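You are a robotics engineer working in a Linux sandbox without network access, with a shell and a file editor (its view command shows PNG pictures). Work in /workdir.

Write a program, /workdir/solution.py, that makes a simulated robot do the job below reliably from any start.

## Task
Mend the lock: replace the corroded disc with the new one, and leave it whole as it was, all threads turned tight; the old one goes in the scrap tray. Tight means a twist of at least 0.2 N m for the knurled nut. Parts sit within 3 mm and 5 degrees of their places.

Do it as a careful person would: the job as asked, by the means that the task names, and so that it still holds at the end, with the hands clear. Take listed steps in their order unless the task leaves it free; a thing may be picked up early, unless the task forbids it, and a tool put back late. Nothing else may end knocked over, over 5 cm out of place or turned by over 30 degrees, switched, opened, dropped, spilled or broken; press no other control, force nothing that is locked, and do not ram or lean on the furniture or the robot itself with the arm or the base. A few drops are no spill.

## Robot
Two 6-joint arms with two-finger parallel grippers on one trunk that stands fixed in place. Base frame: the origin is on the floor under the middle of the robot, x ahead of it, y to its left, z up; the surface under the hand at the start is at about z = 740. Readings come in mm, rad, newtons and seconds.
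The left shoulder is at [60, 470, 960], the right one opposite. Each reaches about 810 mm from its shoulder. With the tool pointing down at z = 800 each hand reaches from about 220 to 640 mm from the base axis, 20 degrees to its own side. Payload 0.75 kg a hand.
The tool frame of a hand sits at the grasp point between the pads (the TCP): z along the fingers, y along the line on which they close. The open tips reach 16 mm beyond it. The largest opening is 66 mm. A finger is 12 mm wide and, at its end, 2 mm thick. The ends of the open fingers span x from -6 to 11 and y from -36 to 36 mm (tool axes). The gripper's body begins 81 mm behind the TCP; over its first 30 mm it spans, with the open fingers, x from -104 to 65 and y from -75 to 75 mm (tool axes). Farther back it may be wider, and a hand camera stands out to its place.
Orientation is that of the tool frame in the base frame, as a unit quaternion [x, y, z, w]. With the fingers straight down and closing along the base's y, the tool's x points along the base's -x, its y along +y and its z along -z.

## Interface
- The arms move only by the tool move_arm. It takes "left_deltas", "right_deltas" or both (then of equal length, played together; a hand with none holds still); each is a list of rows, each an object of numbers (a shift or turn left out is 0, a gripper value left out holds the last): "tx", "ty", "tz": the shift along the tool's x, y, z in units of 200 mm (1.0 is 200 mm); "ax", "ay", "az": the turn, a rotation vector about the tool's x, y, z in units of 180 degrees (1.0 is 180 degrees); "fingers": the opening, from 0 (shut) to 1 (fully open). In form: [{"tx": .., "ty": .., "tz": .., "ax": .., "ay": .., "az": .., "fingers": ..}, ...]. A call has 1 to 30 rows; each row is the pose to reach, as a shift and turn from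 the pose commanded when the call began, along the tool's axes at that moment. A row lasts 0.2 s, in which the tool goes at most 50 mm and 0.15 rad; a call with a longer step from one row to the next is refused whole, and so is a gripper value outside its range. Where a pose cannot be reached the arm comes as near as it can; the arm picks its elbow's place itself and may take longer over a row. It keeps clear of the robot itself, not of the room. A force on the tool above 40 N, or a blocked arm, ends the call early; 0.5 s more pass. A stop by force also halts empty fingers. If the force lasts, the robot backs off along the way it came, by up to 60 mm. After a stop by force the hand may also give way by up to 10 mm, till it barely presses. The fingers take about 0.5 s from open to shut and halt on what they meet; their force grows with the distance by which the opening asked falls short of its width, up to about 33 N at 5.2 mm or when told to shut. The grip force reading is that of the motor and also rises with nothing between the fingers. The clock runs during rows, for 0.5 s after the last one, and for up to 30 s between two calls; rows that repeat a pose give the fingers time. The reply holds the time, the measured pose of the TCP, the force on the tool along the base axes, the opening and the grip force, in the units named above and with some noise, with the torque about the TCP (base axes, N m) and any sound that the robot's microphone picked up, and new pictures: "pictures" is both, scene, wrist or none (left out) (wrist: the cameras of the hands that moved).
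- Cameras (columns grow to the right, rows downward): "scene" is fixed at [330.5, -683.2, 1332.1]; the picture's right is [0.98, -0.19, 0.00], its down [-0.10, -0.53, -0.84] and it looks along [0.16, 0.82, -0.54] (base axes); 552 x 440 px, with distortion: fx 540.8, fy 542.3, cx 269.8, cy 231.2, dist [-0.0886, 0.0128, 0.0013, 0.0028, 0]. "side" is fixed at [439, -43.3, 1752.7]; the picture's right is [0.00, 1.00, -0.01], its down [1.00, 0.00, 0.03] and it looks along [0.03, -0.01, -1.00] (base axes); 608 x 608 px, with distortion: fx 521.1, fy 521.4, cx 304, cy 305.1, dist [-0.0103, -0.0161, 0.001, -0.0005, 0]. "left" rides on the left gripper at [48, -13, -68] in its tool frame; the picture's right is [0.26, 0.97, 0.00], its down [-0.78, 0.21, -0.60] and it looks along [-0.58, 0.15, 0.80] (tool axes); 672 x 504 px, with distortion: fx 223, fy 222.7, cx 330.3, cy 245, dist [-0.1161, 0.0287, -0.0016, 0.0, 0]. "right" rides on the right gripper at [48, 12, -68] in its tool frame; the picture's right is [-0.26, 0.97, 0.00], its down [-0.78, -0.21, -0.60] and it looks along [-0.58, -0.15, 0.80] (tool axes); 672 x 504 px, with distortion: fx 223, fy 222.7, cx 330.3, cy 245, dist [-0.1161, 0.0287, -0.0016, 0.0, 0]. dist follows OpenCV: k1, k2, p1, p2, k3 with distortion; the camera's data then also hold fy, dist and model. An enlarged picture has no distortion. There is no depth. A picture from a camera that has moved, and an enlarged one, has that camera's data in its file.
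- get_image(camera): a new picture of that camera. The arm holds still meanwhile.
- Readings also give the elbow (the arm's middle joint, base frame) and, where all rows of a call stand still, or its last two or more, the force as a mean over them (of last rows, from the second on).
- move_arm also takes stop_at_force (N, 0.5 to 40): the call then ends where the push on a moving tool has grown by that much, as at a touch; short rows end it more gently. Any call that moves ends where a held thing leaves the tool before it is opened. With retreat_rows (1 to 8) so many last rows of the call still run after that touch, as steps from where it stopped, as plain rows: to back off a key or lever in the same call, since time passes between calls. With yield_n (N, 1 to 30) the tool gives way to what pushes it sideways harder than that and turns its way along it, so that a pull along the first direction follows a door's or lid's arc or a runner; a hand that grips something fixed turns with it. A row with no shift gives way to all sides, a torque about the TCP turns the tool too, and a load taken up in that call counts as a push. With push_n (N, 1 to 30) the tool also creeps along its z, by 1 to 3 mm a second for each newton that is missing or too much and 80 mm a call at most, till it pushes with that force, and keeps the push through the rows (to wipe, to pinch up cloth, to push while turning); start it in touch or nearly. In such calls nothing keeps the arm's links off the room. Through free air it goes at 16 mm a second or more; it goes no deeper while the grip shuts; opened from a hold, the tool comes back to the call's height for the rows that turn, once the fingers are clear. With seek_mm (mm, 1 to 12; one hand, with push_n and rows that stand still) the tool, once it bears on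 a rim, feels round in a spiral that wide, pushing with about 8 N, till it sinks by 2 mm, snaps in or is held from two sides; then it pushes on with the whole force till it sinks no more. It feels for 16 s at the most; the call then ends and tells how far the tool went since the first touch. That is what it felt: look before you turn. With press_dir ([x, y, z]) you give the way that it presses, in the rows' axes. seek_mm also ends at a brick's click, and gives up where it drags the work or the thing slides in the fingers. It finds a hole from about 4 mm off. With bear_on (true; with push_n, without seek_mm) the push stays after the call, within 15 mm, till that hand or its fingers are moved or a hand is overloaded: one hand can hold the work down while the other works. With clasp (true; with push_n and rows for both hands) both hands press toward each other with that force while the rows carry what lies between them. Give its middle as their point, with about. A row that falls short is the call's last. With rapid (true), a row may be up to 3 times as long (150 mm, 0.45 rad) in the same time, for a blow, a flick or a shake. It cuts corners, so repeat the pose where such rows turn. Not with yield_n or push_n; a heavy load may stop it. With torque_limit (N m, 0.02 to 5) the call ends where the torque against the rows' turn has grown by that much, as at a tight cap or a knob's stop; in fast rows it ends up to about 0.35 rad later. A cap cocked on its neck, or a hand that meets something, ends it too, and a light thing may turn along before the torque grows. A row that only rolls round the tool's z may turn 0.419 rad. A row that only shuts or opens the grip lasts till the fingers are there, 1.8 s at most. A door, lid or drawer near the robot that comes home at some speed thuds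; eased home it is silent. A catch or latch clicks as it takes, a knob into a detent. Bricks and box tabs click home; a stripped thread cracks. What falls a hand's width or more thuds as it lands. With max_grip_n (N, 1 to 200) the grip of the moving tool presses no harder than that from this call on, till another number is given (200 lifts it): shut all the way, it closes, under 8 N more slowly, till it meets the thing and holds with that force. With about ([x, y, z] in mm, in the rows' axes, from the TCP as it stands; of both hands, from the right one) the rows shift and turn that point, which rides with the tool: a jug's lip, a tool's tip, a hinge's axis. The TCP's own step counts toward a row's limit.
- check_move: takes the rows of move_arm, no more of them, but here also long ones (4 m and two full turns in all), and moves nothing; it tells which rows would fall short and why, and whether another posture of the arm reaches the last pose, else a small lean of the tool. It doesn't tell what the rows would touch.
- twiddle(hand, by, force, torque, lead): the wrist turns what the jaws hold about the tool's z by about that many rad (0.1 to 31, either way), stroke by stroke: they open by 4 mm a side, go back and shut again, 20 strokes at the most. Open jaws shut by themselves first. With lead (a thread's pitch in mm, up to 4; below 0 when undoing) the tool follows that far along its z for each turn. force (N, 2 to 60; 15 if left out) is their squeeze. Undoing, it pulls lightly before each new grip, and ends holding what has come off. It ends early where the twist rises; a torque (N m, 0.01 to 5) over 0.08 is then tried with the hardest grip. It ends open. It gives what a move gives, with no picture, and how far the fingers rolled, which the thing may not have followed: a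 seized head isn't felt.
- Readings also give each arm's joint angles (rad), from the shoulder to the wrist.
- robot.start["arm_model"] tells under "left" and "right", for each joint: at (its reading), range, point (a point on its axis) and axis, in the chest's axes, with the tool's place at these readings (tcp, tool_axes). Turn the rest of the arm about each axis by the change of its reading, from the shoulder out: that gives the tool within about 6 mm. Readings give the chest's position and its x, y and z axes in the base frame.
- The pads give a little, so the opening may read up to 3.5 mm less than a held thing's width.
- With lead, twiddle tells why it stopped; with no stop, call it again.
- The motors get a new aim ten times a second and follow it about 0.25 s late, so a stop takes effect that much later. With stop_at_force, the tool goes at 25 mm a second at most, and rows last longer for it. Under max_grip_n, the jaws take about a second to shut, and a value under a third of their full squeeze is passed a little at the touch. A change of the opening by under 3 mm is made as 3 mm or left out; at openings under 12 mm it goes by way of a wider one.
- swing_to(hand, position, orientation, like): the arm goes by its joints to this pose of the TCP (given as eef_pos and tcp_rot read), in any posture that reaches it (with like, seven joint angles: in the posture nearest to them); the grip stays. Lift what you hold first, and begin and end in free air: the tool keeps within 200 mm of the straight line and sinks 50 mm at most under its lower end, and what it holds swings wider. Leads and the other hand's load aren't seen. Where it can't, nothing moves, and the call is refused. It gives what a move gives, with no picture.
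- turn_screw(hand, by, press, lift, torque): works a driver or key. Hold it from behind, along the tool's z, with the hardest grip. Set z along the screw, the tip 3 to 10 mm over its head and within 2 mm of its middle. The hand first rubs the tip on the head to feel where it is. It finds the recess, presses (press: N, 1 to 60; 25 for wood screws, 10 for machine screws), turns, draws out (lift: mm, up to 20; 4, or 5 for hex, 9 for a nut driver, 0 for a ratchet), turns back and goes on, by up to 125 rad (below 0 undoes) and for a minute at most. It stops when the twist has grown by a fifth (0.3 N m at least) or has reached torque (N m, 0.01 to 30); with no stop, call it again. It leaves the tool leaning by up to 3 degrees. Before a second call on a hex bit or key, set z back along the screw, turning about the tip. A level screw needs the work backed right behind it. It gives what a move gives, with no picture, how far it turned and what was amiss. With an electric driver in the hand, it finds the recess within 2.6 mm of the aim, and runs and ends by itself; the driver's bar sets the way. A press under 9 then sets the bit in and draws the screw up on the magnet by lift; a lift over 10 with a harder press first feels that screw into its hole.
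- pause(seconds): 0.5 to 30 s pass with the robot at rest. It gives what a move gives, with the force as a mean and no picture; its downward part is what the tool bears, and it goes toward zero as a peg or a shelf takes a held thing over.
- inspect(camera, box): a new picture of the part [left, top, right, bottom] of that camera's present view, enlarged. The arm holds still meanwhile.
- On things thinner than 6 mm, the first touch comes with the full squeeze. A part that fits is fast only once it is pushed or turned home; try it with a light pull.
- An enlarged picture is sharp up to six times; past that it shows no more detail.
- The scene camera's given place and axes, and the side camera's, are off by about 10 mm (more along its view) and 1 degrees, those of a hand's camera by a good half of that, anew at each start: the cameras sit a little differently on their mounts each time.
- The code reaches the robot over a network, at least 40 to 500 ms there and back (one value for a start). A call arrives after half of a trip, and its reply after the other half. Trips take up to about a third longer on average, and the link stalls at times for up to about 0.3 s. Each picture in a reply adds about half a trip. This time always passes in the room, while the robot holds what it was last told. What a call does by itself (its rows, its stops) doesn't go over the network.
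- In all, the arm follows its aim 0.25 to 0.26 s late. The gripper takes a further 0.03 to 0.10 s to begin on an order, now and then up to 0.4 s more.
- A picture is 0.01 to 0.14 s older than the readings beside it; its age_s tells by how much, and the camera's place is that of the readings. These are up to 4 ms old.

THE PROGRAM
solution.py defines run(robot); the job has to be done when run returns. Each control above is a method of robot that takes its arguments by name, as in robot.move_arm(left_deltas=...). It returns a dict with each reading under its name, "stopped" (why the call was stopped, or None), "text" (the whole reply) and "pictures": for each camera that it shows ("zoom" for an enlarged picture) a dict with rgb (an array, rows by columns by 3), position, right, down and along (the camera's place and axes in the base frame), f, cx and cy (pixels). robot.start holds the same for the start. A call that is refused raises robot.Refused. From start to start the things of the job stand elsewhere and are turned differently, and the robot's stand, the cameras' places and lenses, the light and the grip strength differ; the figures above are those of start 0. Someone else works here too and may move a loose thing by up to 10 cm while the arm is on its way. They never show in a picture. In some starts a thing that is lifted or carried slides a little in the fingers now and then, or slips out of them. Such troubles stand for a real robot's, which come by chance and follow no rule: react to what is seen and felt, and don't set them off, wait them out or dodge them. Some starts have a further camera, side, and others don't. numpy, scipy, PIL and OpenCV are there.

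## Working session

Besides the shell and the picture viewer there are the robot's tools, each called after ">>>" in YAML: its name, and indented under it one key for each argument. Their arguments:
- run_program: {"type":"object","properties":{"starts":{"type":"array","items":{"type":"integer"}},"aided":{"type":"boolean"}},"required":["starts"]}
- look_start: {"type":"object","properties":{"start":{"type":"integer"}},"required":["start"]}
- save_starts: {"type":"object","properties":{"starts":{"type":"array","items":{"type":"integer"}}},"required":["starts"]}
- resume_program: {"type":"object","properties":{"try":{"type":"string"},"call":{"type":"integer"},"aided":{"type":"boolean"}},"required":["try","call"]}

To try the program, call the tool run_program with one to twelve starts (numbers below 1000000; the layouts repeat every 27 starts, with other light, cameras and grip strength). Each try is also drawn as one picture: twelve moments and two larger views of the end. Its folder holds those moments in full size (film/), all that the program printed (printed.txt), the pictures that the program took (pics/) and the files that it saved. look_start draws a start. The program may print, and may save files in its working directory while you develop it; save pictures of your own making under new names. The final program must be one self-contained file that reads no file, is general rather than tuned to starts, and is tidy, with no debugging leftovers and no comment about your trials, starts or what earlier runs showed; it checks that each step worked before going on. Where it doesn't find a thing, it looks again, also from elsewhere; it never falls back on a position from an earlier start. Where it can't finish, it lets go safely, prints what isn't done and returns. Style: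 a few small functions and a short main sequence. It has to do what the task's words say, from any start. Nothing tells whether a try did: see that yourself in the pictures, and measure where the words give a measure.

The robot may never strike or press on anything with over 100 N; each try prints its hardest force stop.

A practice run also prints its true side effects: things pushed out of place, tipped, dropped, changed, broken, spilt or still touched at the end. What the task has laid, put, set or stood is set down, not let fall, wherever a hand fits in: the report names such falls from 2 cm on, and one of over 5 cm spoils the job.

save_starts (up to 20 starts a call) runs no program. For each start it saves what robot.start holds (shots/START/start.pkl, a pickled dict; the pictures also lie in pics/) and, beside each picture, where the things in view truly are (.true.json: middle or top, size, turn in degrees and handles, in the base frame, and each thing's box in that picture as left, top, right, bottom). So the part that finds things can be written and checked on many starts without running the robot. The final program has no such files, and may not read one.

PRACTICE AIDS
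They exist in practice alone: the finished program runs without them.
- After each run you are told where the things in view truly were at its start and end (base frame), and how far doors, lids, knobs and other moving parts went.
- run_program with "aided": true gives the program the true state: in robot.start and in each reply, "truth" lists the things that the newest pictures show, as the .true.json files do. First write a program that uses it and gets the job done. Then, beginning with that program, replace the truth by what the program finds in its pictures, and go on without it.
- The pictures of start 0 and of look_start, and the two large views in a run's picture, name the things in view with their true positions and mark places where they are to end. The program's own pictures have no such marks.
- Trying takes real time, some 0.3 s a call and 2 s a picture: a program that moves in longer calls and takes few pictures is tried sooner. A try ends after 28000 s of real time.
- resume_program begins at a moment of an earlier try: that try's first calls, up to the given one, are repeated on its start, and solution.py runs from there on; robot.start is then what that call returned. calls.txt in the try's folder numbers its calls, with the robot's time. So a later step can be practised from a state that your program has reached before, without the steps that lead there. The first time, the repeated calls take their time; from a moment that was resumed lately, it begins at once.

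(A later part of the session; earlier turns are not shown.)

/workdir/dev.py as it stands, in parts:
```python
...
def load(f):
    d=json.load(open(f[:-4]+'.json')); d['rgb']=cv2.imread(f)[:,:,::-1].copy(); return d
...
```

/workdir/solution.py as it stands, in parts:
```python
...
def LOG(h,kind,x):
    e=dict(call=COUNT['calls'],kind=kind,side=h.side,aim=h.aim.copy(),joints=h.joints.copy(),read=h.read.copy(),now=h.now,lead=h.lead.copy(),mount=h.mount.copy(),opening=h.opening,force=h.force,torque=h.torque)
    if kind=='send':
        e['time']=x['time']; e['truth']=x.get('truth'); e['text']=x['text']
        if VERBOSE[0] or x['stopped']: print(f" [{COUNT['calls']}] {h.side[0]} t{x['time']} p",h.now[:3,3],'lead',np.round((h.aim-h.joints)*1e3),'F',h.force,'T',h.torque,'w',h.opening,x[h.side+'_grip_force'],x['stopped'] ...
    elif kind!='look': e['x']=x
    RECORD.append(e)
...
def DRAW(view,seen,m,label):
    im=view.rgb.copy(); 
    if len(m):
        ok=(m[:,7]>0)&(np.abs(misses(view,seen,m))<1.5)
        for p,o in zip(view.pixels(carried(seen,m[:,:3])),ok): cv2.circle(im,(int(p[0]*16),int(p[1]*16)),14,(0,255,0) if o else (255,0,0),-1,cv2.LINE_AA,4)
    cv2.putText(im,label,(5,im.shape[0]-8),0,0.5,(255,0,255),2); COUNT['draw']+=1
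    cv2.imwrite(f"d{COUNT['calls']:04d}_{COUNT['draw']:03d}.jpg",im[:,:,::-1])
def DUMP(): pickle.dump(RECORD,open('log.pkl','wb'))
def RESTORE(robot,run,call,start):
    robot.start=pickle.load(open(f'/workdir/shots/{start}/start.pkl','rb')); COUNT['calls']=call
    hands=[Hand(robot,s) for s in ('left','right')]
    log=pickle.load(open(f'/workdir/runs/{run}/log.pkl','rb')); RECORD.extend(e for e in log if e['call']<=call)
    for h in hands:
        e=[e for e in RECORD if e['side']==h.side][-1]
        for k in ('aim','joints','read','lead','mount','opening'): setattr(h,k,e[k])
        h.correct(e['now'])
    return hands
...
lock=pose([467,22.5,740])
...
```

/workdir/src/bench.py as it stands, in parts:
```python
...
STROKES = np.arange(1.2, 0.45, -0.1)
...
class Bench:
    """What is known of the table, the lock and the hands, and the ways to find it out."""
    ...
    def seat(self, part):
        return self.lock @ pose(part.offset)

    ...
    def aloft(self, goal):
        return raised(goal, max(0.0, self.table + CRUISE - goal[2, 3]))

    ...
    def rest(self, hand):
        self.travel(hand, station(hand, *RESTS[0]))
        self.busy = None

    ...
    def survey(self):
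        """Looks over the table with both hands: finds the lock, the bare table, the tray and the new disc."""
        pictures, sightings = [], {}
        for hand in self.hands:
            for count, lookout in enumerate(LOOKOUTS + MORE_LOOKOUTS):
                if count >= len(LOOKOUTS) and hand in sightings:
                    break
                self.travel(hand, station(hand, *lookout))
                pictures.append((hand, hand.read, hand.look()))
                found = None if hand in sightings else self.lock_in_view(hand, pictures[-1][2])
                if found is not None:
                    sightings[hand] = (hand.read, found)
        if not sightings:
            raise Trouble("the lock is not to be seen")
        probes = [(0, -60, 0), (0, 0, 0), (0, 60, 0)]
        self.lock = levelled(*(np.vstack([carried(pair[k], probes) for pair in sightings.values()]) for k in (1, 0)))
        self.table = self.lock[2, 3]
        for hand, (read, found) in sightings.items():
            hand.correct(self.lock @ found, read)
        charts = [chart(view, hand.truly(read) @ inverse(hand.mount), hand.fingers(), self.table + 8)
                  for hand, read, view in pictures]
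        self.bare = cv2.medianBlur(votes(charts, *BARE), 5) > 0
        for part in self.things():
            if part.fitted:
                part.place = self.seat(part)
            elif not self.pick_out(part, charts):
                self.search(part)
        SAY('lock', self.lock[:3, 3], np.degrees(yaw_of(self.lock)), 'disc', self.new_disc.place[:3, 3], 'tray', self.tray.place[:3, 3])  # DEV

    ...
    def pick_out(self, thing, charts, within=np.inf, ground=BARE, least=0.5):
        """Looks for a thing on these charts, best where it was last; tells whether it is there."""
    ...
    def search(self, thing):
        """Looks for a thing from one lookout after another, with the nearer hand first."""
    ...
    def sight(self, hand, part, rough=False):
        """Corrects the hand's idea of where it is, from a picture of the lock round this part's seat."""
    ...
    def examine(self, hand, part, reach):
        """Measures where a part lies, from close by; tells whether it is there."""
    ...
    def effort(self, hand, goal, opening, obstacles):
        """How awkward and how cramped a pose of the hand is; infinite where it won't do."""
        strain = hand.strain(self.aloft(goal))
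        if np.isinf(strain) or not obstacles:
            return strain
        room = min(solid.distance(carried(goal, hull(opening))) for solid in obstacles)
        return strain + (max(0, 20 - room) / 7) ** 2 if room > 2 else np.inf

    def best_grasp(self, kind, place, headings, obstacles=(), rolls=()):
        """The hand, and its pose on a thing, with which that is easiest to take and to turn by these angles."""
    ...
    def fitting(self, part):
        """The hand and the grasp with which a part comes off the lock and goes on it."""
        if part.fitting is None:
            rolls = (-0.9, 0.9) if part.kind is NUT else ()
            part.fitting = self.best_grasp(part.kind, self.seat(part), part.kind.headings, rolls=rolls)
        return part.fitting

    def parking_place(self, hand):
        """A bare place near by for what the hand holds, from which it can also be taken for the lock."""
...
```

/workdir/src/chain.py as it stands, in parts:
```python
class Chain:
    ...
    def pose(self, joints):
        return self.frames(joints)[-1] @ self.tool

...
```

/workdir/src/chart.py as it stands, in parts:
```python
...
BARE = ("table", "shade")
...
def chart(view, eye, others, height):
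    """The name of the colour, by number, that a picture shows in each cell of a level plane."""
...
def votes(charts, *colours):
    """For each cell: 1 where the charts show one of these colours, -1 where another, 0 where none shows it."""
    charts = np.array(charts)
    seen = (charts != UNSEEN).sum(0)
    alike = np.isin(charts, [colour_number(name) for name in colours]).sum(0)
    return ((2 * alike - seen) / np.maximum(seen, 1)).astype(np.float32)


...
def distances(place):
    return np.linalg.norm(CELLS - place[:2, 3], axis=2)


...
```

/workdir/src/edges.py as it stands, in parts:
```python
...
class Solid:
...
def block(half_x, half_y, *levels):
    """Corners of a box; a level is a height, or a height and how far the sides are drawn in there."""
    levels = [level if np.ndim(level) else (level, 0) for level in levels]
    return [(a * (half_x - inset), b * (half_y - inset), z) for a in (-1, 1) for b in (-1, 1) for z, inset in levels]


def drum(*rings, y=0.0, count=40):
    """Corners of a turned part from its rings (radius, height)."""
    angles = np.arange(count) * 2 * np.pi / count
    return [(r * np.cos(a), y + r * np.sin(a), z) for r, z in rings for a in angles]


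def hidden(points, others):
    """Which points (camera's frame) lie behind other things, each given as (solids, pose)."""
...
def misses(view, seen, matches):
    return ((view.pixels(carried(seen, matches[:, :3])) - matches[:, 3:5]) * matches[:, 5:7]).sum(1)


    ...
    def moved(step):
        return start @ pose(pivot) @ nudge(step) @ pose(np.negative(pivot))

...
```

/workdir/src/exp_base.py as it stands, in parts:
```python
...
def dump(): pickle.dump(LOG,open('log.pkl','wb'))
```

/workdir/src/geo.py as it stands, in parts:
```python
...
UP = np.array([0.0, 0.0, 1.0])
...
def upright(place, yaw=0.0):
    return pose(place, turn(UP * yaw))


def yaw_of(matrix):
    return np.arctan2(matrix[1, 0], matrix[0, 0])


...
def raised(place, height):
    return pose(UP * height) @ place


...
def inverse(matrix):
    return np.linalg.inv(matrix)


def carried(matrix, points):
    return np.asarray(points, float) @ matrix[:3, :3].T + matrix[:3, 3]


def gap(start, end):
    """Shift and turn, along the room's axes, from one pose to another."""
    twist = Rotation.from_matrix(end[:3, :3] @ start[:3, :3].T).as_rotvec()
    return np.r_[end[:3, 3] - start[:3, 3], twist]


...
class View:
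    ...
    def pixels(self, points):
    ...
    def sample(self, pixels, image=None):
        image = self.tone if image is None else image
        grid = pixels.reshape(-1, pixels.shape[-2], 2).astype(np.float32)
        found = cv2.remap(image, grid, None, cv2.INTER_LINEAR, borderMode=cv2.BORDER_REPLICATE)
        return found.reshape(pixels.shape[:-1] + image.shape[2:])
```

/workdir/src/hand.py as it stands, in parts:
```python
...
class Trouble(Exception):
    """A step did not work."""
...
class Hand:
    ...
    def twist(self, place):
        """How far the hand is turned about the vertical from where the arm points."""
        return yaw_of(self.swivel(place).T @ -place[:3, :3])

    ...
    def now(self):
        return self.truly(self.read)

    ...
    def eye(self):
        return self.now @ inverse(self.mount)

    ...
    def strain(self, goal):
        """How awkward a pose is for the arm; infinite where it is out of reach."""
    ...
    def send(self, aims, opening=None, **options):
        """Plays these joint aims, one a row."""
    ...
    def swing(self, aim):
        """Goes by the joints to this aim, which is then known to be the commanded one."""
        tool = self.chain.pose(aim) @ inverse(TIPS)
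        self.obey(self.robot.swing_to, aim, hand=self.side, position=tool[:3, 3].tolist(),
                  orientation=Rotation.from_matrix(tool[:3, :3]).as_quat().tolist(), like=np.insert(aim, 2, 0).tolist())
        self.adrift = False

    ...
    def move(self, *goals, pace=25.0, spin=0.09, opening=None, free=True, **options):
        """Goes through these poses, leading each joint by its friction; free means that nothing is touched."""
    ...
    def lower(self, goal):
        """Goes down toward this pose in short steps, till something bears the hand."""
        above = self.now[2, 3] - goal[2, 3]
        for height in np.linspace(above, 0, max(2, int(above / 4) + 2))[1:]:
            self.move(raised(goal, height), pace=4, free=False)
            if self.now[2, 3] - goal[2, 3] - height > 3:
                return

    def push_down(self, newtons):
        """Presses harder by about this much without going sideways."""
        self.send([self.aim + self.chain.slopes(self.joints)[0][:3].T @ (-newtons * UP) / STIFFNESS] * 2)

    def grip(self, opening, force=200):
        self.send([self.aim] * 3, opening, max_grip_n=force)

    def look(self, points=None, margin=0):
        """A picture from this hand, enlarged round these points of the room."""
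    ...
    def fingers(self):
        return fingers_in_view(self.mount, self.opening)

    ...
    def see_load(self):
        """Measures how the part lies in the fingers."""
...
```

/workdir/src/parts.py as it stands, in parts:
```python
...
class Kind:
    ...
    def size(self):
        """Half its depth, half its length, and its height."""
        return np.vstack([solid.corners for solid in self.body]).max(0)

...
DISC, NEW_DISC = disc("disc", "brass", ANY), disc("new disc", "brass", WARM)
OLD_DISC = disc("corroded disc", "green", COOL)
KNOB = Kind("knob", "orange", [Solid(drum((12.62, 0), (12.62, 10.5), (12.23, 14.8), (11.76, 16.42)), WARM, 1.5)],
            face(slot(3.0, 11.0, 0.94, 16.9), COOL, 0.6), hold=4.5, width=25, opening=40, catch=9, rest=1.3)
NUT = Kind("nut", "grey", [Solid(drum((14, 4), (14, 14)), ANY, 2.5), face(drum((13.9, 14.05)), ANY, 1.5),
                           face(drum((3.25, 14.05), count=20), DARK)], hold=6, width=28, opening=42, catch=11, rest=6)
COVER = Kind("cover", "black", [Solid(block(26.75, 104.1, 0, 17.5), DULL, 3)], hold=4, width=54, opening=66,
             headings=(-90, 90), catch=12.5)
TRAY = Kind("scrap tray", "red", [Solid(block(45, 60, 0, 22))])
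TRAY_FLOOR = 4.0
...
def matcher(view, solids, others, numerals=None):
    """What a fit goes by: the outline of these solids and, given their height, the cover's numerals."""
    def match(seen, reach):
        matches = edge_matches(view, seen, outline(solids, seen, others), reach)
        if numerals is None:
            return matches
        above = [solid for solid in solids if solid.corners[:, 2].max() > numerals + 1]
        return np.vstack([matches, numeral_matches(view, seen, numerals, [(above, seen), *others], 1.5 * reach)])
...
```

```bash
cd /workdir; cat > src/job.py <<'E'


TIGHT = 0.4
# Shifts (mm, mm, rad) by which a part is tried on its pin again where it has caught on the tip.
DITHERS = [(0, 0, 0)] * 3 + [(1.2 * np.cos(a), 1.2 * np.sin(a), 0.008 * np.sin(2.5 * a)) for a in np.arange(6) * 2.4]


def close_on(hand, part):
    hand.grip(0)
    if not part.kind.width - 5.5 < hand.opening < part.kind.width + 1.5:
        raise Trouble(f"the fingers did not close on the {part.kind.name}")
    hand.part, hand.load = part, inverse(hand.now) @ part.place
    hand.load[1, 3] = 0


def let_go(hand, rise=22):
    opening, hand.part = hand.part.kind.opening, None
    hand.grip(opening)
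    hand.move(raised(hand.now, rise + 8), pace=8, free=False)
    hand.move(raised(hand.now, -6), pace=8)


def lift(bench, hand):
    """Lifts what the hand has taken straight up, and sees that it has come along."""
    hand.move(raised(hand.now, 32), pace=5, free=False)
    bench.rise(hand)
    hand.part.fitted = False
    hand.see_load()


def set_down(hand, place):
    part, goal = hand.part, place @ inverse(hand.load)
    hand.move(raised(goal, 9), pace=12)
    hand.lower(raised(goal, -14))
    lies = hand.now @ hand.load
    part.place = upright((*lies[:2, 3], place[2, 3]), yaw_of(lies))
    SAY('set down', part.kind.name, gap(place, lies)[:3], hand.force)  # DEV
    hand.move(raised(hand.now, -1), free=False)
    let_go(hand)


def park(bench, hand):
    """Sets what the hand holds down on the table, where that is seen to be bare."""
    for _ in range(4):
        place = bench.parking_place(hand)
        bench.travel(hand, place @ inverse(hand.load))
        near = distances(place) < hand.part.kind.size[0] + 18
        taken = near & (cv2.medianBlur(votes([bench.chart(hand)], *BARE), 5) < 0)
        if taken.sum() < 12:
            hand.see_load()
            return set_down(hand, place)
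        SAY('TAKEN', taken.sum())  # DEV
        bench.bare &= ~taken
    raise Trouble(f"there is no bare place for the {hand.part.kind.name}")


def table_grasp(bench, part):
    """How to take a loose part: as it goes on the lock, where that can be done."""
    obstacles = bench.obstacles(part)
    if part is not bench.old_disc:
        hand, grasp = bench.fitting(part)
        if bench.effort(hand, part.place @ grasp, part.kind.opening, obstacles) < 8:
            return hand, grasp
    return bench.best_grasp(part.kind, part.place, COVER.headings if part.kind is COVER else KNOB.headings, obstacles)


def pick_up(bench, part):
    """Takes a part from the table, following it where it has moved. Returns the hand and the grasp."""
    for _ in range(6):
        hand, grasp = table_grasp(bench, part)
        bench.travel(hand, part.place @ grasp, part.kind.opening)
        over = hand.now
        if not bench.pick_out(part, [bench.chart(hand)], within=130, least=0.2 if part.kind.oblong else 0.45):
            bench.search(part)
            continue
        if np.linalg.norm(gap(over, part.place @ grasp)[:2]) > 25:
            continue
        hand.move(raised(part.place @ grasp, 28))
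        if not bench.examine(hand, part, 8):
            bench.search(part)
            continue
        if abs(gap(hand.now, part.place @ grasp)[5]) > 0.2:
            continue
        if np.isinf(bench.effort(hand, part.place @ grasp, part.kind.opening, bench.obstacles(part))):
            continue
        hand.move(part.place @ grasp, pace=7)
        if np.linalg.norm(gap(hand.now, part.place @ grasp)[:3]) > 2:
            hand.move(part.place @ grasp)
        SAY('landed', gap(part.place @ grasp, hand.now)[:3])  # DEV
        close_on(hand, part)
        lift(bench, hand)
        return hand, grasp
    raise Trouble(f"the {part.kind.name} can't be taken")


def fetch(bench, part):
    """Gets a part into the hand that puts it on, setting it down anew where it lies badly for that."""
    for _ in range(3):
        hand, grasp = pick_up(bench, part)
        if grasp is bench.fitting(part)[1]:
            return hand
        park(bench, hand)
    raise Trouble(f"the {part.kind.name} can't be taken the right way")


def on_seat(bench, hand, part):
    """Looks from close above whether a part is on its pin, and measures it."""
    bench.sight(hand, part)
    last = gap(bench.seat(part), part.place)
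    part.place = bench.seat(part) @ upright(UP * np.clip(last[2], 0, part.kind.rest), last[5])
    return bench.examine(hand, part, 6) and np.linalg.norm(gap(bench.seat(part), part.place)[:2]) < 4


def grip_on_lock(bench, part):
    """Takes hold of a part on its pin. Returns the hand, or None where the part is not there."""
    hand, grasp = bench.fitting(part)
    goal = bench.seat(part) @ grasp
    bench.travel(hand, goal, part.kind.opening)
    bench.sight(hand, part, rough=True)
    hand.move(raised(goal, 24), pace=12)
    if not on_seat(bench, hand, part):
        part.fitted = False
        return None
    goal = raised(goal, max(0, gap(bench.seat(part), part.place)[2]))
    for _ in range(3):
        hand.move(goal, pace=7)
        bench.sight(hand, part)
        if np.linalg.norm(gap(hand.now, goal)[:3]) < 2.2:
            break
    SAY('landed', gap(goal, hand.now)[:3])  # DEV
    part.error = hand.error
    close_on(hand, part)
    return hand


def off_seat(bench, hand):
    """How far the held part is from its seat, as seen. The cover hides the lock, so there the joints tell."""
    if hand.part.kind is not COVER:
        bench.sight(hand, hand.part)
    hand.see_load()
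    off = gap(bench.seat(hand.part), hand.now @ hand.load)
    SAY('off seat', off[:3], np.degrees(off[3:]), hand.force, TRUTH(hand))  # DEV
    return off


def nut_poses(bench, hand, height):
    """The two ends of the longest stroke that the hand can give the nut, and the rise of the nut in it."""
    middle, grasp = raised(bench.seat(bench.nut), height), bench.fitting(bench.nut)[1]
    for roll in STROKES:
        ends = [middle @ upright((0, 0, 0), way * roll) @ grasp for way in (-1, 1)]
        if np.isfinite([hand.strain(end) for end in ends]).all():
            return ends, roll / np.pi
    raise Trouble("the hand can't turn the nut")


def spin_nut(bench, hand, height, travel, force):
    """Turns the nut stroke by stroke till it should have risen or sunk this far. Returns its height as seen."""
    way = int(np.sign(travel))
    while travel * way > 0:
        ends, rise = nut_poses(bench, hand, height)
        start, end = ends[::way]
        hand.grip(NUT.opening)
        hand.move(start, spin=0.22, rapid=True)
        hand.grip(0, force)
        hand.move(raised(end, way * rise - 0.5), spin=0.2, rapid=True, free=False)
        height, travel = np.clip(height + way * rise, 0, NUT.rest), travel - way * rise
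        SAY('stroke', round(height, 1), gap(end, hand.now)[:3], hand.opening, hand.torque[2], TRUTH(hand))  # DEV
    hand.load = inverse(hand.now) @ raised(bench.seat(bench.nut), height)
    error = hand.error
    height, hand.error = off_seat(bench, hand)[2], error
    bench.nut.place = raised(bench.seat(bench.nut), height)
    return height


def unscrew(bench, hand):
    height = gap(bench.seat(bench.nut), bench.nut.place)[2]
    for _ in range(4):
        height = spin_nut(bench, hand, np.clip(height, 0, NUT.rest), max(NUT.rest - height, 0) + 0.6, 200)
        if height > NUT.rest - 1:
            held = hand.now
            hand.move(raised(held, 10), pace=4, free=False)
            SAY('trial lift', gap(held, hand.now)[:3], hand.force)  # DEV
            if hand.now[2, 3] > held[2, 3] + 5.5:
                hand.load = hand.load @ upright((0, 0, 0), hand.twist(held) - hand.twist(bench.seat(bench.nut) @ bench.fitting(bench.nut)[1]))
                return
            hand.move(held, free=False)
    raise Trouble("the nut does not come off")


def tighten(bench, hand):
    """Turns the nut on with the hardest grip, a little at a time. Tells whether it has become tight."""
    start = bench.seat(bench.nut) @ upright((0, 0, 0), 0.45) @ bench.fitting(bench.nut)[1]
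    hand.grip(NUT.opening)
    hand.move(start, spin=0.22, rapid=True)
    hand.grip(0)
    for _ in range(36):
        hand.send([hand.aim + (0, 0, 0, 0, 0, 0.03)])
        SAY('tighten', hand.torque[2], round((hand.aim - hand.joints)[5] * 1e3), hand.opening)  # DEV
        if hand.torque[2] > TIGHT and hand.aim[5] - hand.joints[5] > 0.03:
            hand.send([np.r_[hand.aim[:5], hand.joints[5]]])
            return True
    return False


def screw_down(bench, hand, height):
    for _ in range(4):
        before, height = height, spin_nut(bench, hand, np.clip(height, 0, NUT.rest), -max(height, 0.5) - 0.2, 8)
        if height < 1 and tighten(bench, hand):
            return
        if height > max(before - 0.5, 2):
            break
    raise Trouble("the nut does not run down tight")


def press_home(hand):
    """Presses a knob down harder and harder till it snaps in. Tells whether it did."""
    easy = hand.aim
    for _ in range(12):
        hand.push_down(5)
        SAY('press', hand.force, 'snap' in hand.text)  # DEV
        snapped = "snap" in hand.text
        if snapped or hand.force[2] > 31:
            break
    hand.send(np.linspace(hand.aim, easy, 4)[1:])
    return snapped


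def slide_on(bench, hand):
    """Lowers the held part over its pin as far as it goes by itself. Returns its height over the seat."""
    part, kind, aside = hand.part, hand.part.kind, np.zeros(3)

    def goal(height, shift=(0, 0, 0)):
        return pose(aside) @ bench.seat(part) @ upright((*shift[:2], height), shift[2]) @ inverse(hand.load)

    for shift in DITHERS:
        hand.move(goal(kind.catch + 20), pace=8, free=False)
        hand.move(goal(kind.catch + 12), pace=8)
        off_seat(bench, hand)
        hand.move(goal(kind.catch + 4, shift), pace=4)
        hand.lower(goal(kind.rest - 5, shift))
        off = off_seat(bench, hand)
        if off[2] < kind.catch - 3:
            part.fitted, part.place, aside = True, hand.now @ hand.load, np.zeros(3)
            hand.lower(goal(kind.rest - 3))
            if off[2] > kind.rest + 1.5 or abs(off[5]) > 0.03:
                off = off_seat(bench, hand)
            if off[2] < kind.rest + 2.5:
                return off[2]
            part.fitted = False
        aside[:2] = np.clip(aside[:2] - 0.5 * (off[:2] - carried(bench.lock, shift)[:2] + bench.lock[:2, 3]), -1.5, 1.5)
    raise Trouble(f"the {kind.name} does not go on its pin")


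def take_off(bench, part):
    """Gets a part off the lock, or from where it has fallen. Returns the hand that holds it."""
    hand = grip_on_lock(bench, part) if part.fitted else None
    if hand is None:
        return pick_up(bench, part)[0]
    if part.kind is NUT:
        unscrew(bench, hand)
    lift(bench, hand)
    return hand


def set_aside(bench, part):
    park(bench, take_off(bench, part))


def put_on(bench, part):
    """Puts a part on the lock, makes it fast, and sees that it sits as it should."""
    if part.fitted:
        set_aside(bench, part)
    hand = fetch(bench, part)
    bench.travel(hand, bench.seat(part) @ inverse(hand.load))
    if part.kind is COVER:
        hand.error = part.error
    else:
        bench.sight(hand, part, rough=True)
    height, snapped = slide_on(bench, hand), False
    if part.kind is NUT:
        screw_down(bench, hand, height)
    if part.kind is KNOB:
        snapped = press_home(hand)
    let_go(hand)
    there = on_seat(bench, hand, part)
    off = gap(bench.seat(part), part.place)
    SAY('CHECK', part.kind.name, there, off[:3], np.degrees(off[5]).round(1), snapped)  # DEV
    loose = part.kind is KNOB and not snapped and off[2] > 0.6
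    if not there or loose or off[2] > 2 or (part.kind.key is not None and abs(off[5]) > np.radians(3.5)):
        raise Trouble(f"the {part.kind.name} does not sit right")


def tell_discs(bench):
    """Tells the corroded disc from the sound ones: it is green."""
    middle = bench.discs[1]
    hand, grasp = bench.fitting(middle)
    bench.travel(hand, raised(bench.seat(middle) @ grasp, 80), DISC.opening)
    bench.sight(hand, middle, rough=True)
    view = hand.look(carried(bench.seat(middle), block(25, 70, 0, 12)))
    greens = []
    for part in bench.discs:
        points = carried(inverse(hand.eye) @ bench.seat(part), drum((11, 9)))
        clear = ~hidden(points, hand.fingers())
        colours = view.sample(view.pixels(points)[None])[0, clear]
        greens.append(np.median(np.log(colours[:, 1] / colours[:, 0])) if clear.sum() > 8 else -1)
    SAY('greens', np.array(greens))  # DEV
    if max(greens) < np.median(greens) + 0.15:
        raise Trouble("none of the discs looks corroded")
    bench.old_disc = bench.discs[np.argmax(greens)]
    bench.old_disc.kind, bench.new_disc.offset = OLD_DISC, bench.old_disc.offset


def scrap(bench):
    """Lays the corroded disc in the middle of the tray."""
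    part, tray = bench.old_disc, bench.tray
    hand = take_off(bench, part)
    for _ in range(5):
        places = [raised(tray.place, TRAY_FLOOR) @ upright((0, 0, 0), yaw) for yaw in np.radians(np.arange(0, 360, 10))]
        efforts = [bench.effort(hand, place @ inverse(hand.load), DISC.opening, bench.obstacles(tray)) for place in places]
        if np.isinf(min(efforts)):
            raise Trouble(f"the {hand.side} hand does not reach the tray")
        place = places[np.argmin(efforts)]
        bench.travel(hand, raised(place @ inverse(hand.load), 120))
        if not bench.pick_out(tray, [bench.chart(hand)], least=0.3):
            bench.search(tray)
        elif np.linalg.norm(gap(place, tray.place)[:2]) < 20:
            break
    else:
        raise Trouble("the tray does not stay in view")
    place[:2, 3] = tray.place[:2, 3]
    hand.see_load()
    set_down(hand, place)
    bench.rise(hand)
    if not bench.pick_out(part, [bench.chart(hand)], within=40, ground=["red"], least=0.6):
        raise Trouble("the corroded disc is not in the tray")


def recover(bench):
    """After a step has gone wrong: leaves every part on the lock or the table, and the hands empty and clear."""
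    for hand in bench.hands:
        part = hand.part
        if part is not None:
            lies = hand.now @ hand.load
            off = gap(bench.seat(part), lies)
            part.fitted = np.linalg.norm(off[:2]) < 12 and (part.fitted or not hand.holding)
            part.place = lies if part.fitted else upright((*lies[:2, 3], bench.table), yaw_of(lies))
            if part.fitted or not hand.holding:
                hand.part = None
        if hand is bench.busy or hand.adrift:
            if hand.part is None:
                hand.grip(max(hand.opening + 8, DISC.opening))
            hand.move(raised(bench.aloft(hand.now), 20 * hand.adrift), pace=10, free=False)
            if hand.adrift:
                hand.swing(hand.joints + hand.lead.mean(0))
            if hand.part is not None:
                park(bench, hand)


def persist(bench, step, *things):
    """Tries a step several times. Returns None once it has worked, or else what went wrong last."""
    trouble = None
    for _ in range(6):
        try:
            if trouble is not None:
                recover(bench)
            step(bench, *things)
            return None
        except Trouble as error:
            trouble = error
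            SAY('TROUBLE', error)  # DEV
    return trouble


def leave(bench):
    recover(bench)
    for hand in bench.hands:
        bench.rest(hand)


def run(robot):
    bench = Bench(robot)
    steps = [("ready the hands", Bench.wake), ("find the lock, the tray and the new disc", Bench.survey),
             *[(f"take off knob {k + 1}", set_aside, knob) for k, knob in enumerate(bench.knobs)],
             ("take off the nut", set_aside, bench.nut), ("take off the cover", set_aside, bench.cover),
             ("find the corroded disc", tell_discs), ("lay the corroded disc in the tray", scrap),
             ("put on the new disc", put_on, bench.new_disc), ("put on the cover", put_on, bench.cover),
             ("screw the nut tight", put_on, bench.nut),
             *[(f"press on knob {k + 1}", put_on, knob) for k, knob in enumerate(bench.knobs)]]
    for count, (_, step, *things) in enumerate(steps):
        if STEP(bench, count, steps): continue  # DEV
        trouble = persist(bench, step, *things)
        if trouble is not None:
            print(f"Gave up: {trouble}. Not done: " + "; ".join(name for name, *_ in steps[count:]) + ".")
            break
    else:
        print("The lock is mended.")
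    trouble = persist(bench, leave)
    if trouble is not None:
        print(f"Not done: take the hands away ({trouble}).")
E
cat > src/dev2.py <<'E'


import pickle, time
np.set_printoptions(precision=1, suppress=True, linewidth=200)
RECORD=[]; COUNT={'calls':0,'draw':0,'t0':time.time()}; RESUME=None
class Counting:
    def __init__(s,robot): s.r=robot; s.start=robot.start; s.Refused=robot.Refused; s.last=robot.start; s.truth=None
    def __getattr__(s,name):
        def call(**kw):
            COUNT['calls']+=1; s.last=getattr(s.r,name)(**kw)
            if s.last.get('truth'): s.truth=s.last['truth']
            return s.last
        return call
OUT=open('dev.txt','w')
def SAY(*a): print(f"[{COUNT['calls']}]",*a,file=OUT,flush=True)
def LOG(h,kind,x):
    e=dict(call=COUNT['calls'],kind=kind,side=h.side,aim=h.aim.copy(),joints=h.joints.copy(),read=h.read.copy(),now=h.now,lead=h.lead.copy(),mount=h.mount.copy(),opening=h.opening,force=h.force,torque=h.torque,load=h.load,part=h.part and h.part.kind.name,truth=h.robot.last.get('truth'))
    if kind=='send':
        e['time']=x['time']; heard=[l for l in x['text'].split('\n') if l.startswith('heard')]
        if x['stopped'] or heard: SAY('!!',h.side,'t',x['time'],h.now[:3,3],'F',h.force,'w',h.opening,x['stopped'],heard)
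    RECORD.append(e)
def DRAW(view,seen,m,label):
    im=view.rgb.copy()
    if len(m):
        ok=(m[:,7]>0)&(np.abs(misses(view,seen,m))<1.5)
        for p,o in zip(view.pixels(carried(seen,m[:,:3])),ok): cv2.circle(im,(int(p[0]*16),int(p[1]*16)),14,(0,255,0) if o else (255,0,0),-1,cv2.LINE_AA,4)
    cv2.putText(im,label,(5,im.shape[0]-8),0,0.5,(255,0,255),2); COUNT['draw']+=1
    cv2.imwrite(f"d{COUNT['calls']:04d}_{COUNT['draw']:03d}.jpg",im[:,:,::-1])
def NEAR(robot,name,p):
    name={'new disc':'disc','corroded disc':'disc'}.get(name,name)
    t=[t for t in (robot.last.get('truth') or []) if name in t['name'] and 'centre' in t and 'goal' not in t['name']]
    t=sorted(t,key=lambda t:np.linalg.norm(np.array(t['centre'])-p))[:1]
    return ' '.join(f"T{np.round(t['centre'],1)} z{t['foot_top_z'][0]} y{t['yaw']} t{t['tilt']}" for t in t)
def TRUTH(h): return NEAR(h.robot,h.part.kind.name,(h.now@h.load)[:3,3])
def NOTE_SIGHT(b,h,v,T,sh,match,reach):
    d=gap(h.now,b.lock@inverse(T)@h.mount); SAY('  sight',h.side[0],reach,round(sh,2),d[:3],np.degrees(d[3:])); DRAW(v,T,match(T,3),f'sight {sh:.2f}')
def NOTE_LOAD(h,v,T,sh,cl):
    d=gap(h.now@h.load,h.eye@T); SAY('  load',h.part.kind.name,round(sh,2),round(float(cl),2),d[:3],np.degrees(d[3:]),'w',h.opening); DRAW(v,T,matcher(v,h.part.kind.solids,h.fingers())(T,3),f'load {sh:.2f}')
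def NOTE_PART(h,part,v,T,sh,cl,others):
    Q=h.eye@T; d=gap(part.place,Q); SAY('  examine',part.kind.name,round(sh,2),round(float(cl),2),d[:3],np.degrees(d[3:]),'at',Q[:3,3],np.degrees(yaw_of(Q)).round(1),NEAR(h.robot,part.kind.name,Q[:3,3])); DRAW(v,T,matcher(v,part.kind.solids,others)(T,3),f'part {sh:.2f}')
KINDS={k.name:k for k in (DISC,NEW_DISC,OLD_DISC,KNOB,NUT,COVER,TRAY)}
def STATE(b):
    T=b.things(); ix=lambda L,x:None if x is None else L.index(x)
    return dict(calls=COUNT['calls'],lock=b.lock,table=b.table,bare=b.bare,busy=ix(b.hands,b.busy),old=ix(T,b.old_disc),
      things=[dict(kind=t.kind.name,offset=t.offset,fitted=t.fitted,place=t.place,error=t.error,fitting=t.fitting and (ix(b.hands,t.fitting[0]),t.fitting[1])) for t in T],
      hands=[{k:getattr(h,k) for k in ('aim','joints','read','lead','mount','opening','error','adrift')} for h in b.hands])
STATES={}
def STEP(b,count,steps):
    if RESUME and count<RESUME[1]: return True
    if RESUME and count==RESUME[1]:
        s=pickle.load(open(f'/workdir/runs/{RESUME[0]}/states.pkl','rb'))[count]; T=b.things(); COUNT['calls']=s['calls']
        b.lock,b.table,b.bare=s['lock'],s['table'],s['bare']; b.busy=None if s['busy'] is None else b.hands[s['busy']]; b.old_disc=None if s['old'] is None else T[s['old']]
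        for t,d in zip(T,s['things']):
            t.__dict__.update(d); t.kind=KINDS[d['kind']]; t.fitting=d['fitting'] and (b.hands[d['fitting'][0]],d['fitting'][1])
        for h,d in zip(b.hands,s['hands']): h.__dict__.update(d)
    STATES[count]=pickle.loads(pickle.dumps(STATE(b))); pickle.dump(STATES,open('states.pkl','wb')); pickle.dump(RECORD,open('log.pkl','wb'))
    SAY('=====',count,steps[count][0],'t',b.hands[0].robot.last.get('time'),'real',round(time.time()-COUNT['t0']))
    if count==STOP_AT: raise SystemExit
STOP_AT=None
_run=run
def run(robot):
    if RESUME: robot.start=pickle.load(open(f'/workdir/runs/{RESUME[0]}/start.pkl','rb'))
    pickle.dump(dict(robot.start),open('start.pkl','wb'))
    try: _run(Counting(robot))
    except SystemExit: pass
    finally: pickle.dump(RECORD,open('log.pkl','wb')); SAY('END real',round(time.time()-COUNT['t0']))
E
cat > mk.sh <<'E'
#!/bin/bash
# dev build; extra arguments are lines appended
cd /workdir/src; cat geo.py edges.py marks.py parts.py chart.py chain.py hand.py bench.py job.py dev2.py > ../solution.py
for l in "$@"; do echo "$l" >> ../solution.py; done
python3 -m pyflakes ../solution.py 2>/dev/null | grep -v redefinition; python3 -m py_compile ../solution.py
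E
./mk.sh; wc -l solution.py; python3 -c "import pyflakes"
```

```text
1553 solution.pyTraceback (most recent call last):
  File "<string>", line 1, in <module>
    import pyflakes
ModuleNotFoundError: No module named 'pyflakes'
```

>>> run_program:
  starts: [200,201]
  aided: true

```text
start 200: the program ran to its end; ended at 366 s after 197 calls; force stops 0; side effects: none; picture: runs/022_start200/film.png
truly, at the start (base frame, mm): disc middle [421.0, -192.0, 746.0], turned -147.0 degrees; lock cover middle [467.0, 22.0, 781.0], turned -90.0 degrees; knurled nut middle [467.0, -52.0, 797.0], turned -90.0 degrees; lock knob middle [467.0, 95.0, 799.0], turned -90.0 degrees; lock knob middle [467.0, 49.0, 799.0], turned -90.0 degrees; lock knob middle [467.0, 3.0, 799.0], turned -90.0 degrees; scrap top [427.0, 288.0, 744.0], turned -104.0 degrees; scrap tray middle [427.0, 288.0, 751.0], turned -104.0 degrees; leaflet middle [699.0, 138.0, 873.0], turned -106.0 degrees
truly, at the end (base frame, mm): disc middle [421.0, -192.0, 746.0], turned -147.0 degrees; lock cover middle [468.0, 22.0, 781.0], turned -90.0 degrees; knurled nut middle [484.0, -51.0, 803.0], turned -60.0 degrees; lock knob middle [365.0, 99.0, 748.0], turned -90.0 degrees; lock knob middle [361.0, 21.0, 748.0], turned -90.0 degrees; lock knob middle [359.0, -66.0, 748.0], turned -108.0 degrees; scrap top [427.0, 288.0, 744.0], turned -104.0 degrees; scrap tray middle [427.0, 288.0, 751.0], turned -104.0 degrees
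Gave up: no hand gets at the nut. Not done: take off the nut; take off the cover; find the corroded disc; lay the corroded disc in the tray; put on the new disc; put on the cover; screw the nut tight; press on knob 1; press on knob 2; press on knob 3.

start 201: the program ran to its end; ended at 569 s after 272 calls; force stops 0; side effects: lk nut is still touched; picture: runs/022_start201/film.png
truly, at the start (base frame, mm): disc middle [564.0, -82.0, 746.0], turned 159.0 degrees; lock cover middle [467.0, 22.0, 781.0], turned -90.0 degrees; knurled nut middle [467.0, -52.0, 797.0], turned -90.0 degrees; lock knob middle [467.0, 95.0, 799.0], turned -90.0 degrees; lock knob middle [467.0, 49.0, 799.0], turned -90.0 degrees; lock knob middle [467.0, 3.0, 799.0], turned -90.0 degrees; scrap top [374.0, 270.0, 744.0], turned -74.0 degrees; scrap tray middle [374.0, 270.0, 751.0], turned -74.0 degrees
truly, at the end (base frame, mm): disc middle [564.0, -82.0, 746.0], turned 159.0 degrees; lock cover middle [467.0, 23.0, 781.0], turned -90.0 degrees; knurled nut middle [393.0, -161.0, 828.0], turned 117.0 degrees; lock knob middle [358.0, 91.0, 748.0], turned -108.0 degrees; lock knob middle [359.0, 6.0, 748.0], turned -109.0 degrees; lock knob middle [360.0, -74.0, 748.0], turned -93.0 degrees; scrap top [374.0, 270.0, 744.0], turned -74.0 degrees; scrap tray middle [374.0, 270.0, 751.0], turned -74.0 degrees; leaflet middle [778.0, -4.0, 873.0], turned -81.0 degrees
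Gave up: the nut does not lie in the fingers as it should. Not done: take off the nut; take off the cover; find the corroded disc; lay the corroded disc in the tray; put on the new disc; put on the cover; screw the nut tight; press on knob 1; press on knob 2; press on knob 3.
Not done: take the hands away (the nut does not lie in the fingers as it should).
```

```bash
cd /workdir; cat > dv.sh <<'E'
#!/bin/bash
# dv.sh run [from-step [to-step]]
awk -v a=${2:-0} -v b=${3:-99} '/=====/{s=$3} s>=a && s<=b' runs/$1/dev.txt | sed 's/  */ /g; s/\[ /[/g; s/ \]/]/g; s/\. / /g; s/\.\]/]/g; s/\.0\b//g' | cut -c1-200
E
./dv.sh 022_start200 0 2; ./dv.sh 022_start200 5 | head -50
```

```text
[0] ===== 0 ready the hands t 0 real 0
[4] ===== 1 find the lock, the tray and the new disc t None real 5
[7] lock in view left 0.91
[13] lock in view right 0.55
[14] lock in view right 0.91
[16] pick out new disc 0.8 [422 -190] was None
[16] pick out scrap tray 0.96 [430 292] was None
[16] lock [467.7 23.3 738.5] 0.7463922447082261 disc [422 -190 738.5] tray [430 292 738.5]
[16] ===== 2 take off knob 1 t None real 24
[16] grasp knob left 0.1 -39 0.1
[19] sight l 12 0.76 [0.7 -1.4 -1] [0 1.2 -0.6]
[21] sight l 0 0.78 [-0.3 0.2 -0.9] [0.1 0.4 -0.1]
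[22] examine knob 0.97 0.88 [-0.1 -0.1 1] [0.3 1.1 -0.1] at [466.7 95.1 790.5] 0.7 T[467 95 799] z791 y-90 t0
[24] sight l 0 0.74 [-1.4 -0.3 1.8] [-0.5 0.3 -0.1]
[26] sight l 0 0.83 [1.7 -0.5 0.1] [0.5 0.5 0.3]
[28] sight l 0 0.69 [-1.9 0.7 0] [-0.6 0.2 -0.5]
[28] landed [-4 2.9 -4.4]
[30] !! left t 45.4 [462.9 97.7 824] F [-1.5 1.4 -3] w 23.6 None ['heard: pop']
[32] load knob 1 0.88 [-0.7 0.4 -0.4] [-0.6 1.4 -1.3] w 23.6
[32] park knob 1.3 [360 108 738.5] 1
[35] load knob 0.87 0.88 [-0.2 0 0.3] [0.3 0.6 0.6] w 23.6
[39] set down knob [1.5 -3.3 1.6] [-5.6 4.7 4.5]
[92] ===== 5 take off the nut t 125.1 real 149
[92] grasp nut right 1.1 51 0.2
[96] sight r 12 0.92 [1.6 0.3 -0.3] [-0.1 -0 -1.1]
[98] sight r 0 0.91 [-0.1 -0.3 -0.1] [-0.1 0.3 -0.1]
[99] examine nut 0.78 1 [-0.6 -0.3 1.3] [-0.1 0.3 0] at [468.1 -51 789.8] 0.7 T[467 -52 797] z790 y-90 t0
[101] sight r 0 0.91 [0.1 -0.1 0] [-0 0.2 -0.3]
[101] landed [-0.4 -0.2 -1.3]
[106] stroke 1.7 [0.2 -2.5 -3.2] 25.1 -0.06 T[467 -52 797] z790 y50 t0
[110] stroke 2.1 [0.3 -2.5 -2.5] 25.1 -0.07 T[467 -51 798] z791 y-174 t0
[114] stroke 2.5 [0.6 -3.1 -3.5] 25.1 0 T[467 -52 798] z791 y-38 t0
[118] stroke 2.8 [0.6 -2.7 -2.6] 25.1 -0.05 T[467 -51 798] z791 y96 t0
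[122] stroke 3.2 [0.6 -2.9 -3.4] 25.1 -0.05 T[467 -51 799] z792 y-128 t0
[126] stroke 3.6 [0.3 -3 -3.2] 25.1 -0.04 T[467 -51 799] z792 y7 t0
[130] stroke 4 [0.5 -2.8 -2.9] 25.1 -0.03 T[467 -51 800] z793 y142 t0
[134] stroke 4.4 [0.8 -3.4 -2.7] 25.1 -0.05 T[467 -52 800] z793 y-83 t0
[138] stroke 4.8 [0.5 -3.1 -3.5] 25.1 -0.08 T[467 -52 800] z793 y52 t0
[142] stroke 5.1 [0.6 -2.8 -3.2] 25.1 -0.06 T[467 -52 801] z794 y-173 t0
[146] stroke 5.5 [0.7 -3.2 -3] 25.1 -0.03 T[467 -52 801] z794 y-38 t0
[150] stroke 5.9 [0.8 -2.9 -3.6] 25.1 -0.07 T[467 -52 801] z794 y97 t0
[154] stroke 6 [0.5 -2.8 -3] 25.1 -0.07 T[467 -51 802] z795 y-128 t0
[158] stroke 6 [0.9 -2.8 -2.7] 25.1 -0.05 T[467 -51 802] z795 y7 t0
[159] sight r 0 0.8 [0.1 0.3 2] [1.1 -0.6 0.6]
[160] load nut 0.88 1 [0.1 -2 -2.2] [-0.8 0.8 0] w 25.1
[160] off seat [0.2 -1.6 5.9] [0.3 0.2 0.6] [-7.2 -7.7 0.1] T[467 -51 802] z795 y7 t0
[161] trial lift [-0.5 -0.2 0.2] [5.4 8.3 -17.3]
[166] stroke 6 [0.4 -2.6 -3.3] 25.1 -0.05 T[467 -51 803] z796 y142 t0
[170] stroke 6 [0.7 -2.4 -1.4] 25.1 -0.02 T[467 -51 805] z798 y-83 t0
[171] sight r 0 0.77 [0.7 0.4 2] [1.2 -0.5 0.6]
[172] load nut 0.97 1 [-0.1 -1.7 0.2] [-0.7 0.7 0] w 25.1
[172] off seat [0.6 -1.2 8.2] [0.5 0.2 0.6] [-8.2 -6.6 -0.3] T[467 -51 805] z798 y-83 t0
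[173] trial lift [-0.6 -1 2.8] [1.8 1.3 -3.7]
[177] TROUBLE the nut slipped out of the right hand
[181] sight r 12 0.62 [0.7 0.1 -1.1] [0.1 -0 0.2]
[183] sight r 0 0.6 [-0.2 0.3 0.3] [-0.5 -0.1 -0.2]
[184] examine nut 0.18 1 [3.6 -4.5 6.4] [0.3 -0.6 0] at [472.3 -55.2 800.9] -136.2 T[484 -51 803] z785 y-60 t90
[184] grasp nut left inf 44 0.1
[184] TROUBLE no hand gets at the nut
[186] grasp nut left inf 44 0.1
[186] TROUBLE no hand gets at the nut
[188] grasp nut left inf 44 0.1
[188] TROUBLE no hand gets at the nut
[190] grasp nut left inf 44 0.1
[190] TROUBLE no hand gets at the nut
[192] grasp nut left inf 44 0.1
[192] TROUBLE no hand gets at the nut
[197] END real 428
```

```bash
cd /workdir; ./dv.sh 022_start201 5 | head -60; tail -1 runs/022_start201/dev.txt
```

```text
[94] ===== 5 take off the nut t 152.5 real 172
[94] grasp nut right 0.7 49 0.15
[97] sight r 12 0.67 [0.3 1.3 0.1] [-0.9 -2.2 -0]
[99] sight r 0 0.88 [-0.3 -0.1 0.1] [0.4 -0.1 -0.1]
[100] examine nut 0.79 1 [-0.8 -0.4 0.9] [0 1.2 0] at [467.6 -50.1 789.2] -1.2 T[467 -52 797] z790 y-90 t0
[102] sight r 0 0.89 [-1.7 -0.8 -0.6] [0.1 0.9 -0.3]
[104] sight r 0 0.87 [0.3 0.4 0.7] [-0.2 -0.2 0.1]
[104] landed [-0.4 0.7 -1.4]
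[109] stroke 1.3 [0.2 -0.4 -0.3] 25.1 -0.08 T[467 -51 797] z790 y50 t0
[113] stroke 1.7 [0.2 -0.2 0.5] 25.1 -0.06 T[467 -51 798] z791 y-173 t0
[117] stroke 2.1 [-0.1 0.2 0.4] 25.1 -0.05 T[467 -51 798] z791 y-38 t0
[121] stroke 2.5 [-0.2 0.3 0.1] 25.1 -0.02 T[467 -51 798] z791 y97 t0
[125] stroke 2.8 [0 -0.1 0.5] 25.1 -0.06 T[467 -51 799] z792 y-128 t0
[129] stroke 3.2 [-0.2 0 0.5] 25.1 -0.06 T[467 -51 799] z792 y7 t0
[133] stroke 3.6 [-0.3 -0.1 0.1] 25.1 -0.06 T[467 -51 800] z793 y142 t0
[137] stroke 4 [-0 -0.1 0.7] 25.1 -0.05 T[467 -52 800] z793 y-83 t0
[141] stroke 4.4 [-0.1 0.2 -0.2] 25.1 -0.02 T[467 -51 800] z793 y52 t0
[145] stroke 4.8 [0.4 -0.9 -0.2] 25.1 -0.03 T[467 -51 801] z794 y-174 t0
[149] stroke 5.1 [-0 0.1 0.3] 25.1 -0.04 T[467 -51 801] z794 y-38 t0
[153] stroke 5.5 [-0.3 0.2 0.6] 25.1 -0.04 T[467 -51 801] z794 y97 t0
[157] stroke 5.9 [0.2 -0.6 0.4] 25.1 -0.04 T[467 -51 802] z795 y-128 t0
[161] stroke 6 [0.2 -0.6 0] 25.1 -0.04 T[467 -52 802] z795 y6 t0
[165] stroke 6 [-0.3 0.3 -0.1] 25.1 -0.03 T[467 -51 803] z796 y142 t0
[166] sight r 0 0.85 [-0 0.2 -0.9] [0.5 -1.4 0.4]
[167] load nut 0.95 1 [-0.1 -0.7 -0.4] [0.3 2.1 0] w 25.1
[167] off seat [-0 -0.5 4.7] [0.8 0.7 0.4] [-6.2 -6.1 0.2] T[467 -51 803] z796 y142 t0
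[171] stroke 5.1 [-0.1 -0.6 -0] 25.1 0 T[467 -52 803] z796 y-83 t0
[175] stroke 5.5 [-0.1 -0.5 1] 25.1 -0.04 T[467 -52 803] z796 y53 t3
[179] stroke 5.9 [-0.9 0.6 0.6] 25.1 -0.01 T[467 -52 804] z796 y-174 t2
[183] stroke 6 [-0.7 0.1 0.5] 25.1 -0.01 T[467 -52 804] z796 y-37 t3
[187] stroke 6 [-0.7 0.1 0.7] 25.1 -0.03 T[467 -52 803] z796 y97 t2
[188] sight r 0 0.84 [0.1 0 -1] [0.4 -1.4 0.4]
[189] load nut 0.96 1 [-0.3 -0.9 0.6] [-0.3 0.2 -0] w 25.1
[189] off seat [-0 -0.8 5.6] [0.1 -1.2 0.4] [-6.5 -5.3 -0.5] T[467 -52 803] z796 y97 t2
[190] trial lift [-1.4 -1.7 4] [-0.6 -0.2 -2.2]
[195] stroke 6 [0.4 0 1.3] 25.1 0 T[467 -51 803] z796 y-128 t2
[199] stroke 6 [-0.6 -0 0.1] 25.1 -0.01 T[467 -52 803] z795 y8 t3
[203] stroke 6 [0 -0.6 -0.1] 25.1 -0.03 T[467 -52 803] z796 y142 t2
[204] sight r 0 0.86 [-0 0.2 -0.9] [0.5 -1.3 0.6]
[205] load nut 0.97 1 [0 -0.8 0.3] [-0.6 0.2 -0] w 25.1
[205] off seat [0.1 -0.6 5.4] [-0.2 -1.1 0.6] [-6.2 -4.6 -0.7] T[467 -52 803] z796 y142 t2
[206] trial lift [-1.7 -1.2 3.9] [-1.4 -1.5 -2.3]
[211] stroke 5.8 [7.8 -13.2 -0.5] 18.9 0.04 T[467 -52 803] z796 y123 t0
[215] stroke 6 [-0.8 -0.2 0.6] 26.2 0.01 T[467 -52 804] z796 y-93 t3
[219] stroke 6 [0 -1 0.2] 25.1 0.01 T[467 -52 803] z796 y52 t3
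[223] stroke 6 [-0.6 0.4 1] 25.1 -0.04 T[467 -52 803] z796 y-172 t2
[224] sight r 0 0.88 [-0.1 -0.3 -1.3] [0.6 -1.5 0.3]
[225] load nut 0.95 1 [-0.1 -0.8 0.8] [-0.7 -0 -0] w 25.1
[225] off seat [-0 -1.1 5.5] [-0.1 -1.5 0.2] [-7.1 -5.9 -0.1] T[467 -52 803] z796 y-172 t2
[226] trial lift [-1.3 -1.1 5.7] [-0.5 -0.6 -3.4]
[228] load nut 0.25 1 [2.3 -4.7 -3] [0.8 -0.3 -0] w 24.8
[228] load nut 0.24 1 [1.5 -3.3 -6.9] [1.6 0.6 -0.1] w 24.8
[228] TROUBLE the nut does not lie in the fingers as it should
[229] park nut 1.6 [396 -156 738.3] -1
[232] load nut 0.28 1 [-3.4 -3.9 -4.4] [-0.3 -1.7 -0] w 24.8
[232] load nut 0.34 1 [-1.3 -2.5 -6.9] [0.9 1.2 0] w 24.8
[232] TROUBLE the nut does not lie in the fingers as it should
[233] park nut 0 [396 -156 738.3] -1
[236] load nut 0.35 1 [-1.4 -2.9 -6.6] [-0.2 1 -0] w 24.8
[236] load nut 0.35 1 [-1.4 -2.7 -6.8] [0.3 1.1 -0] w 24.8
[272] END real 684
```

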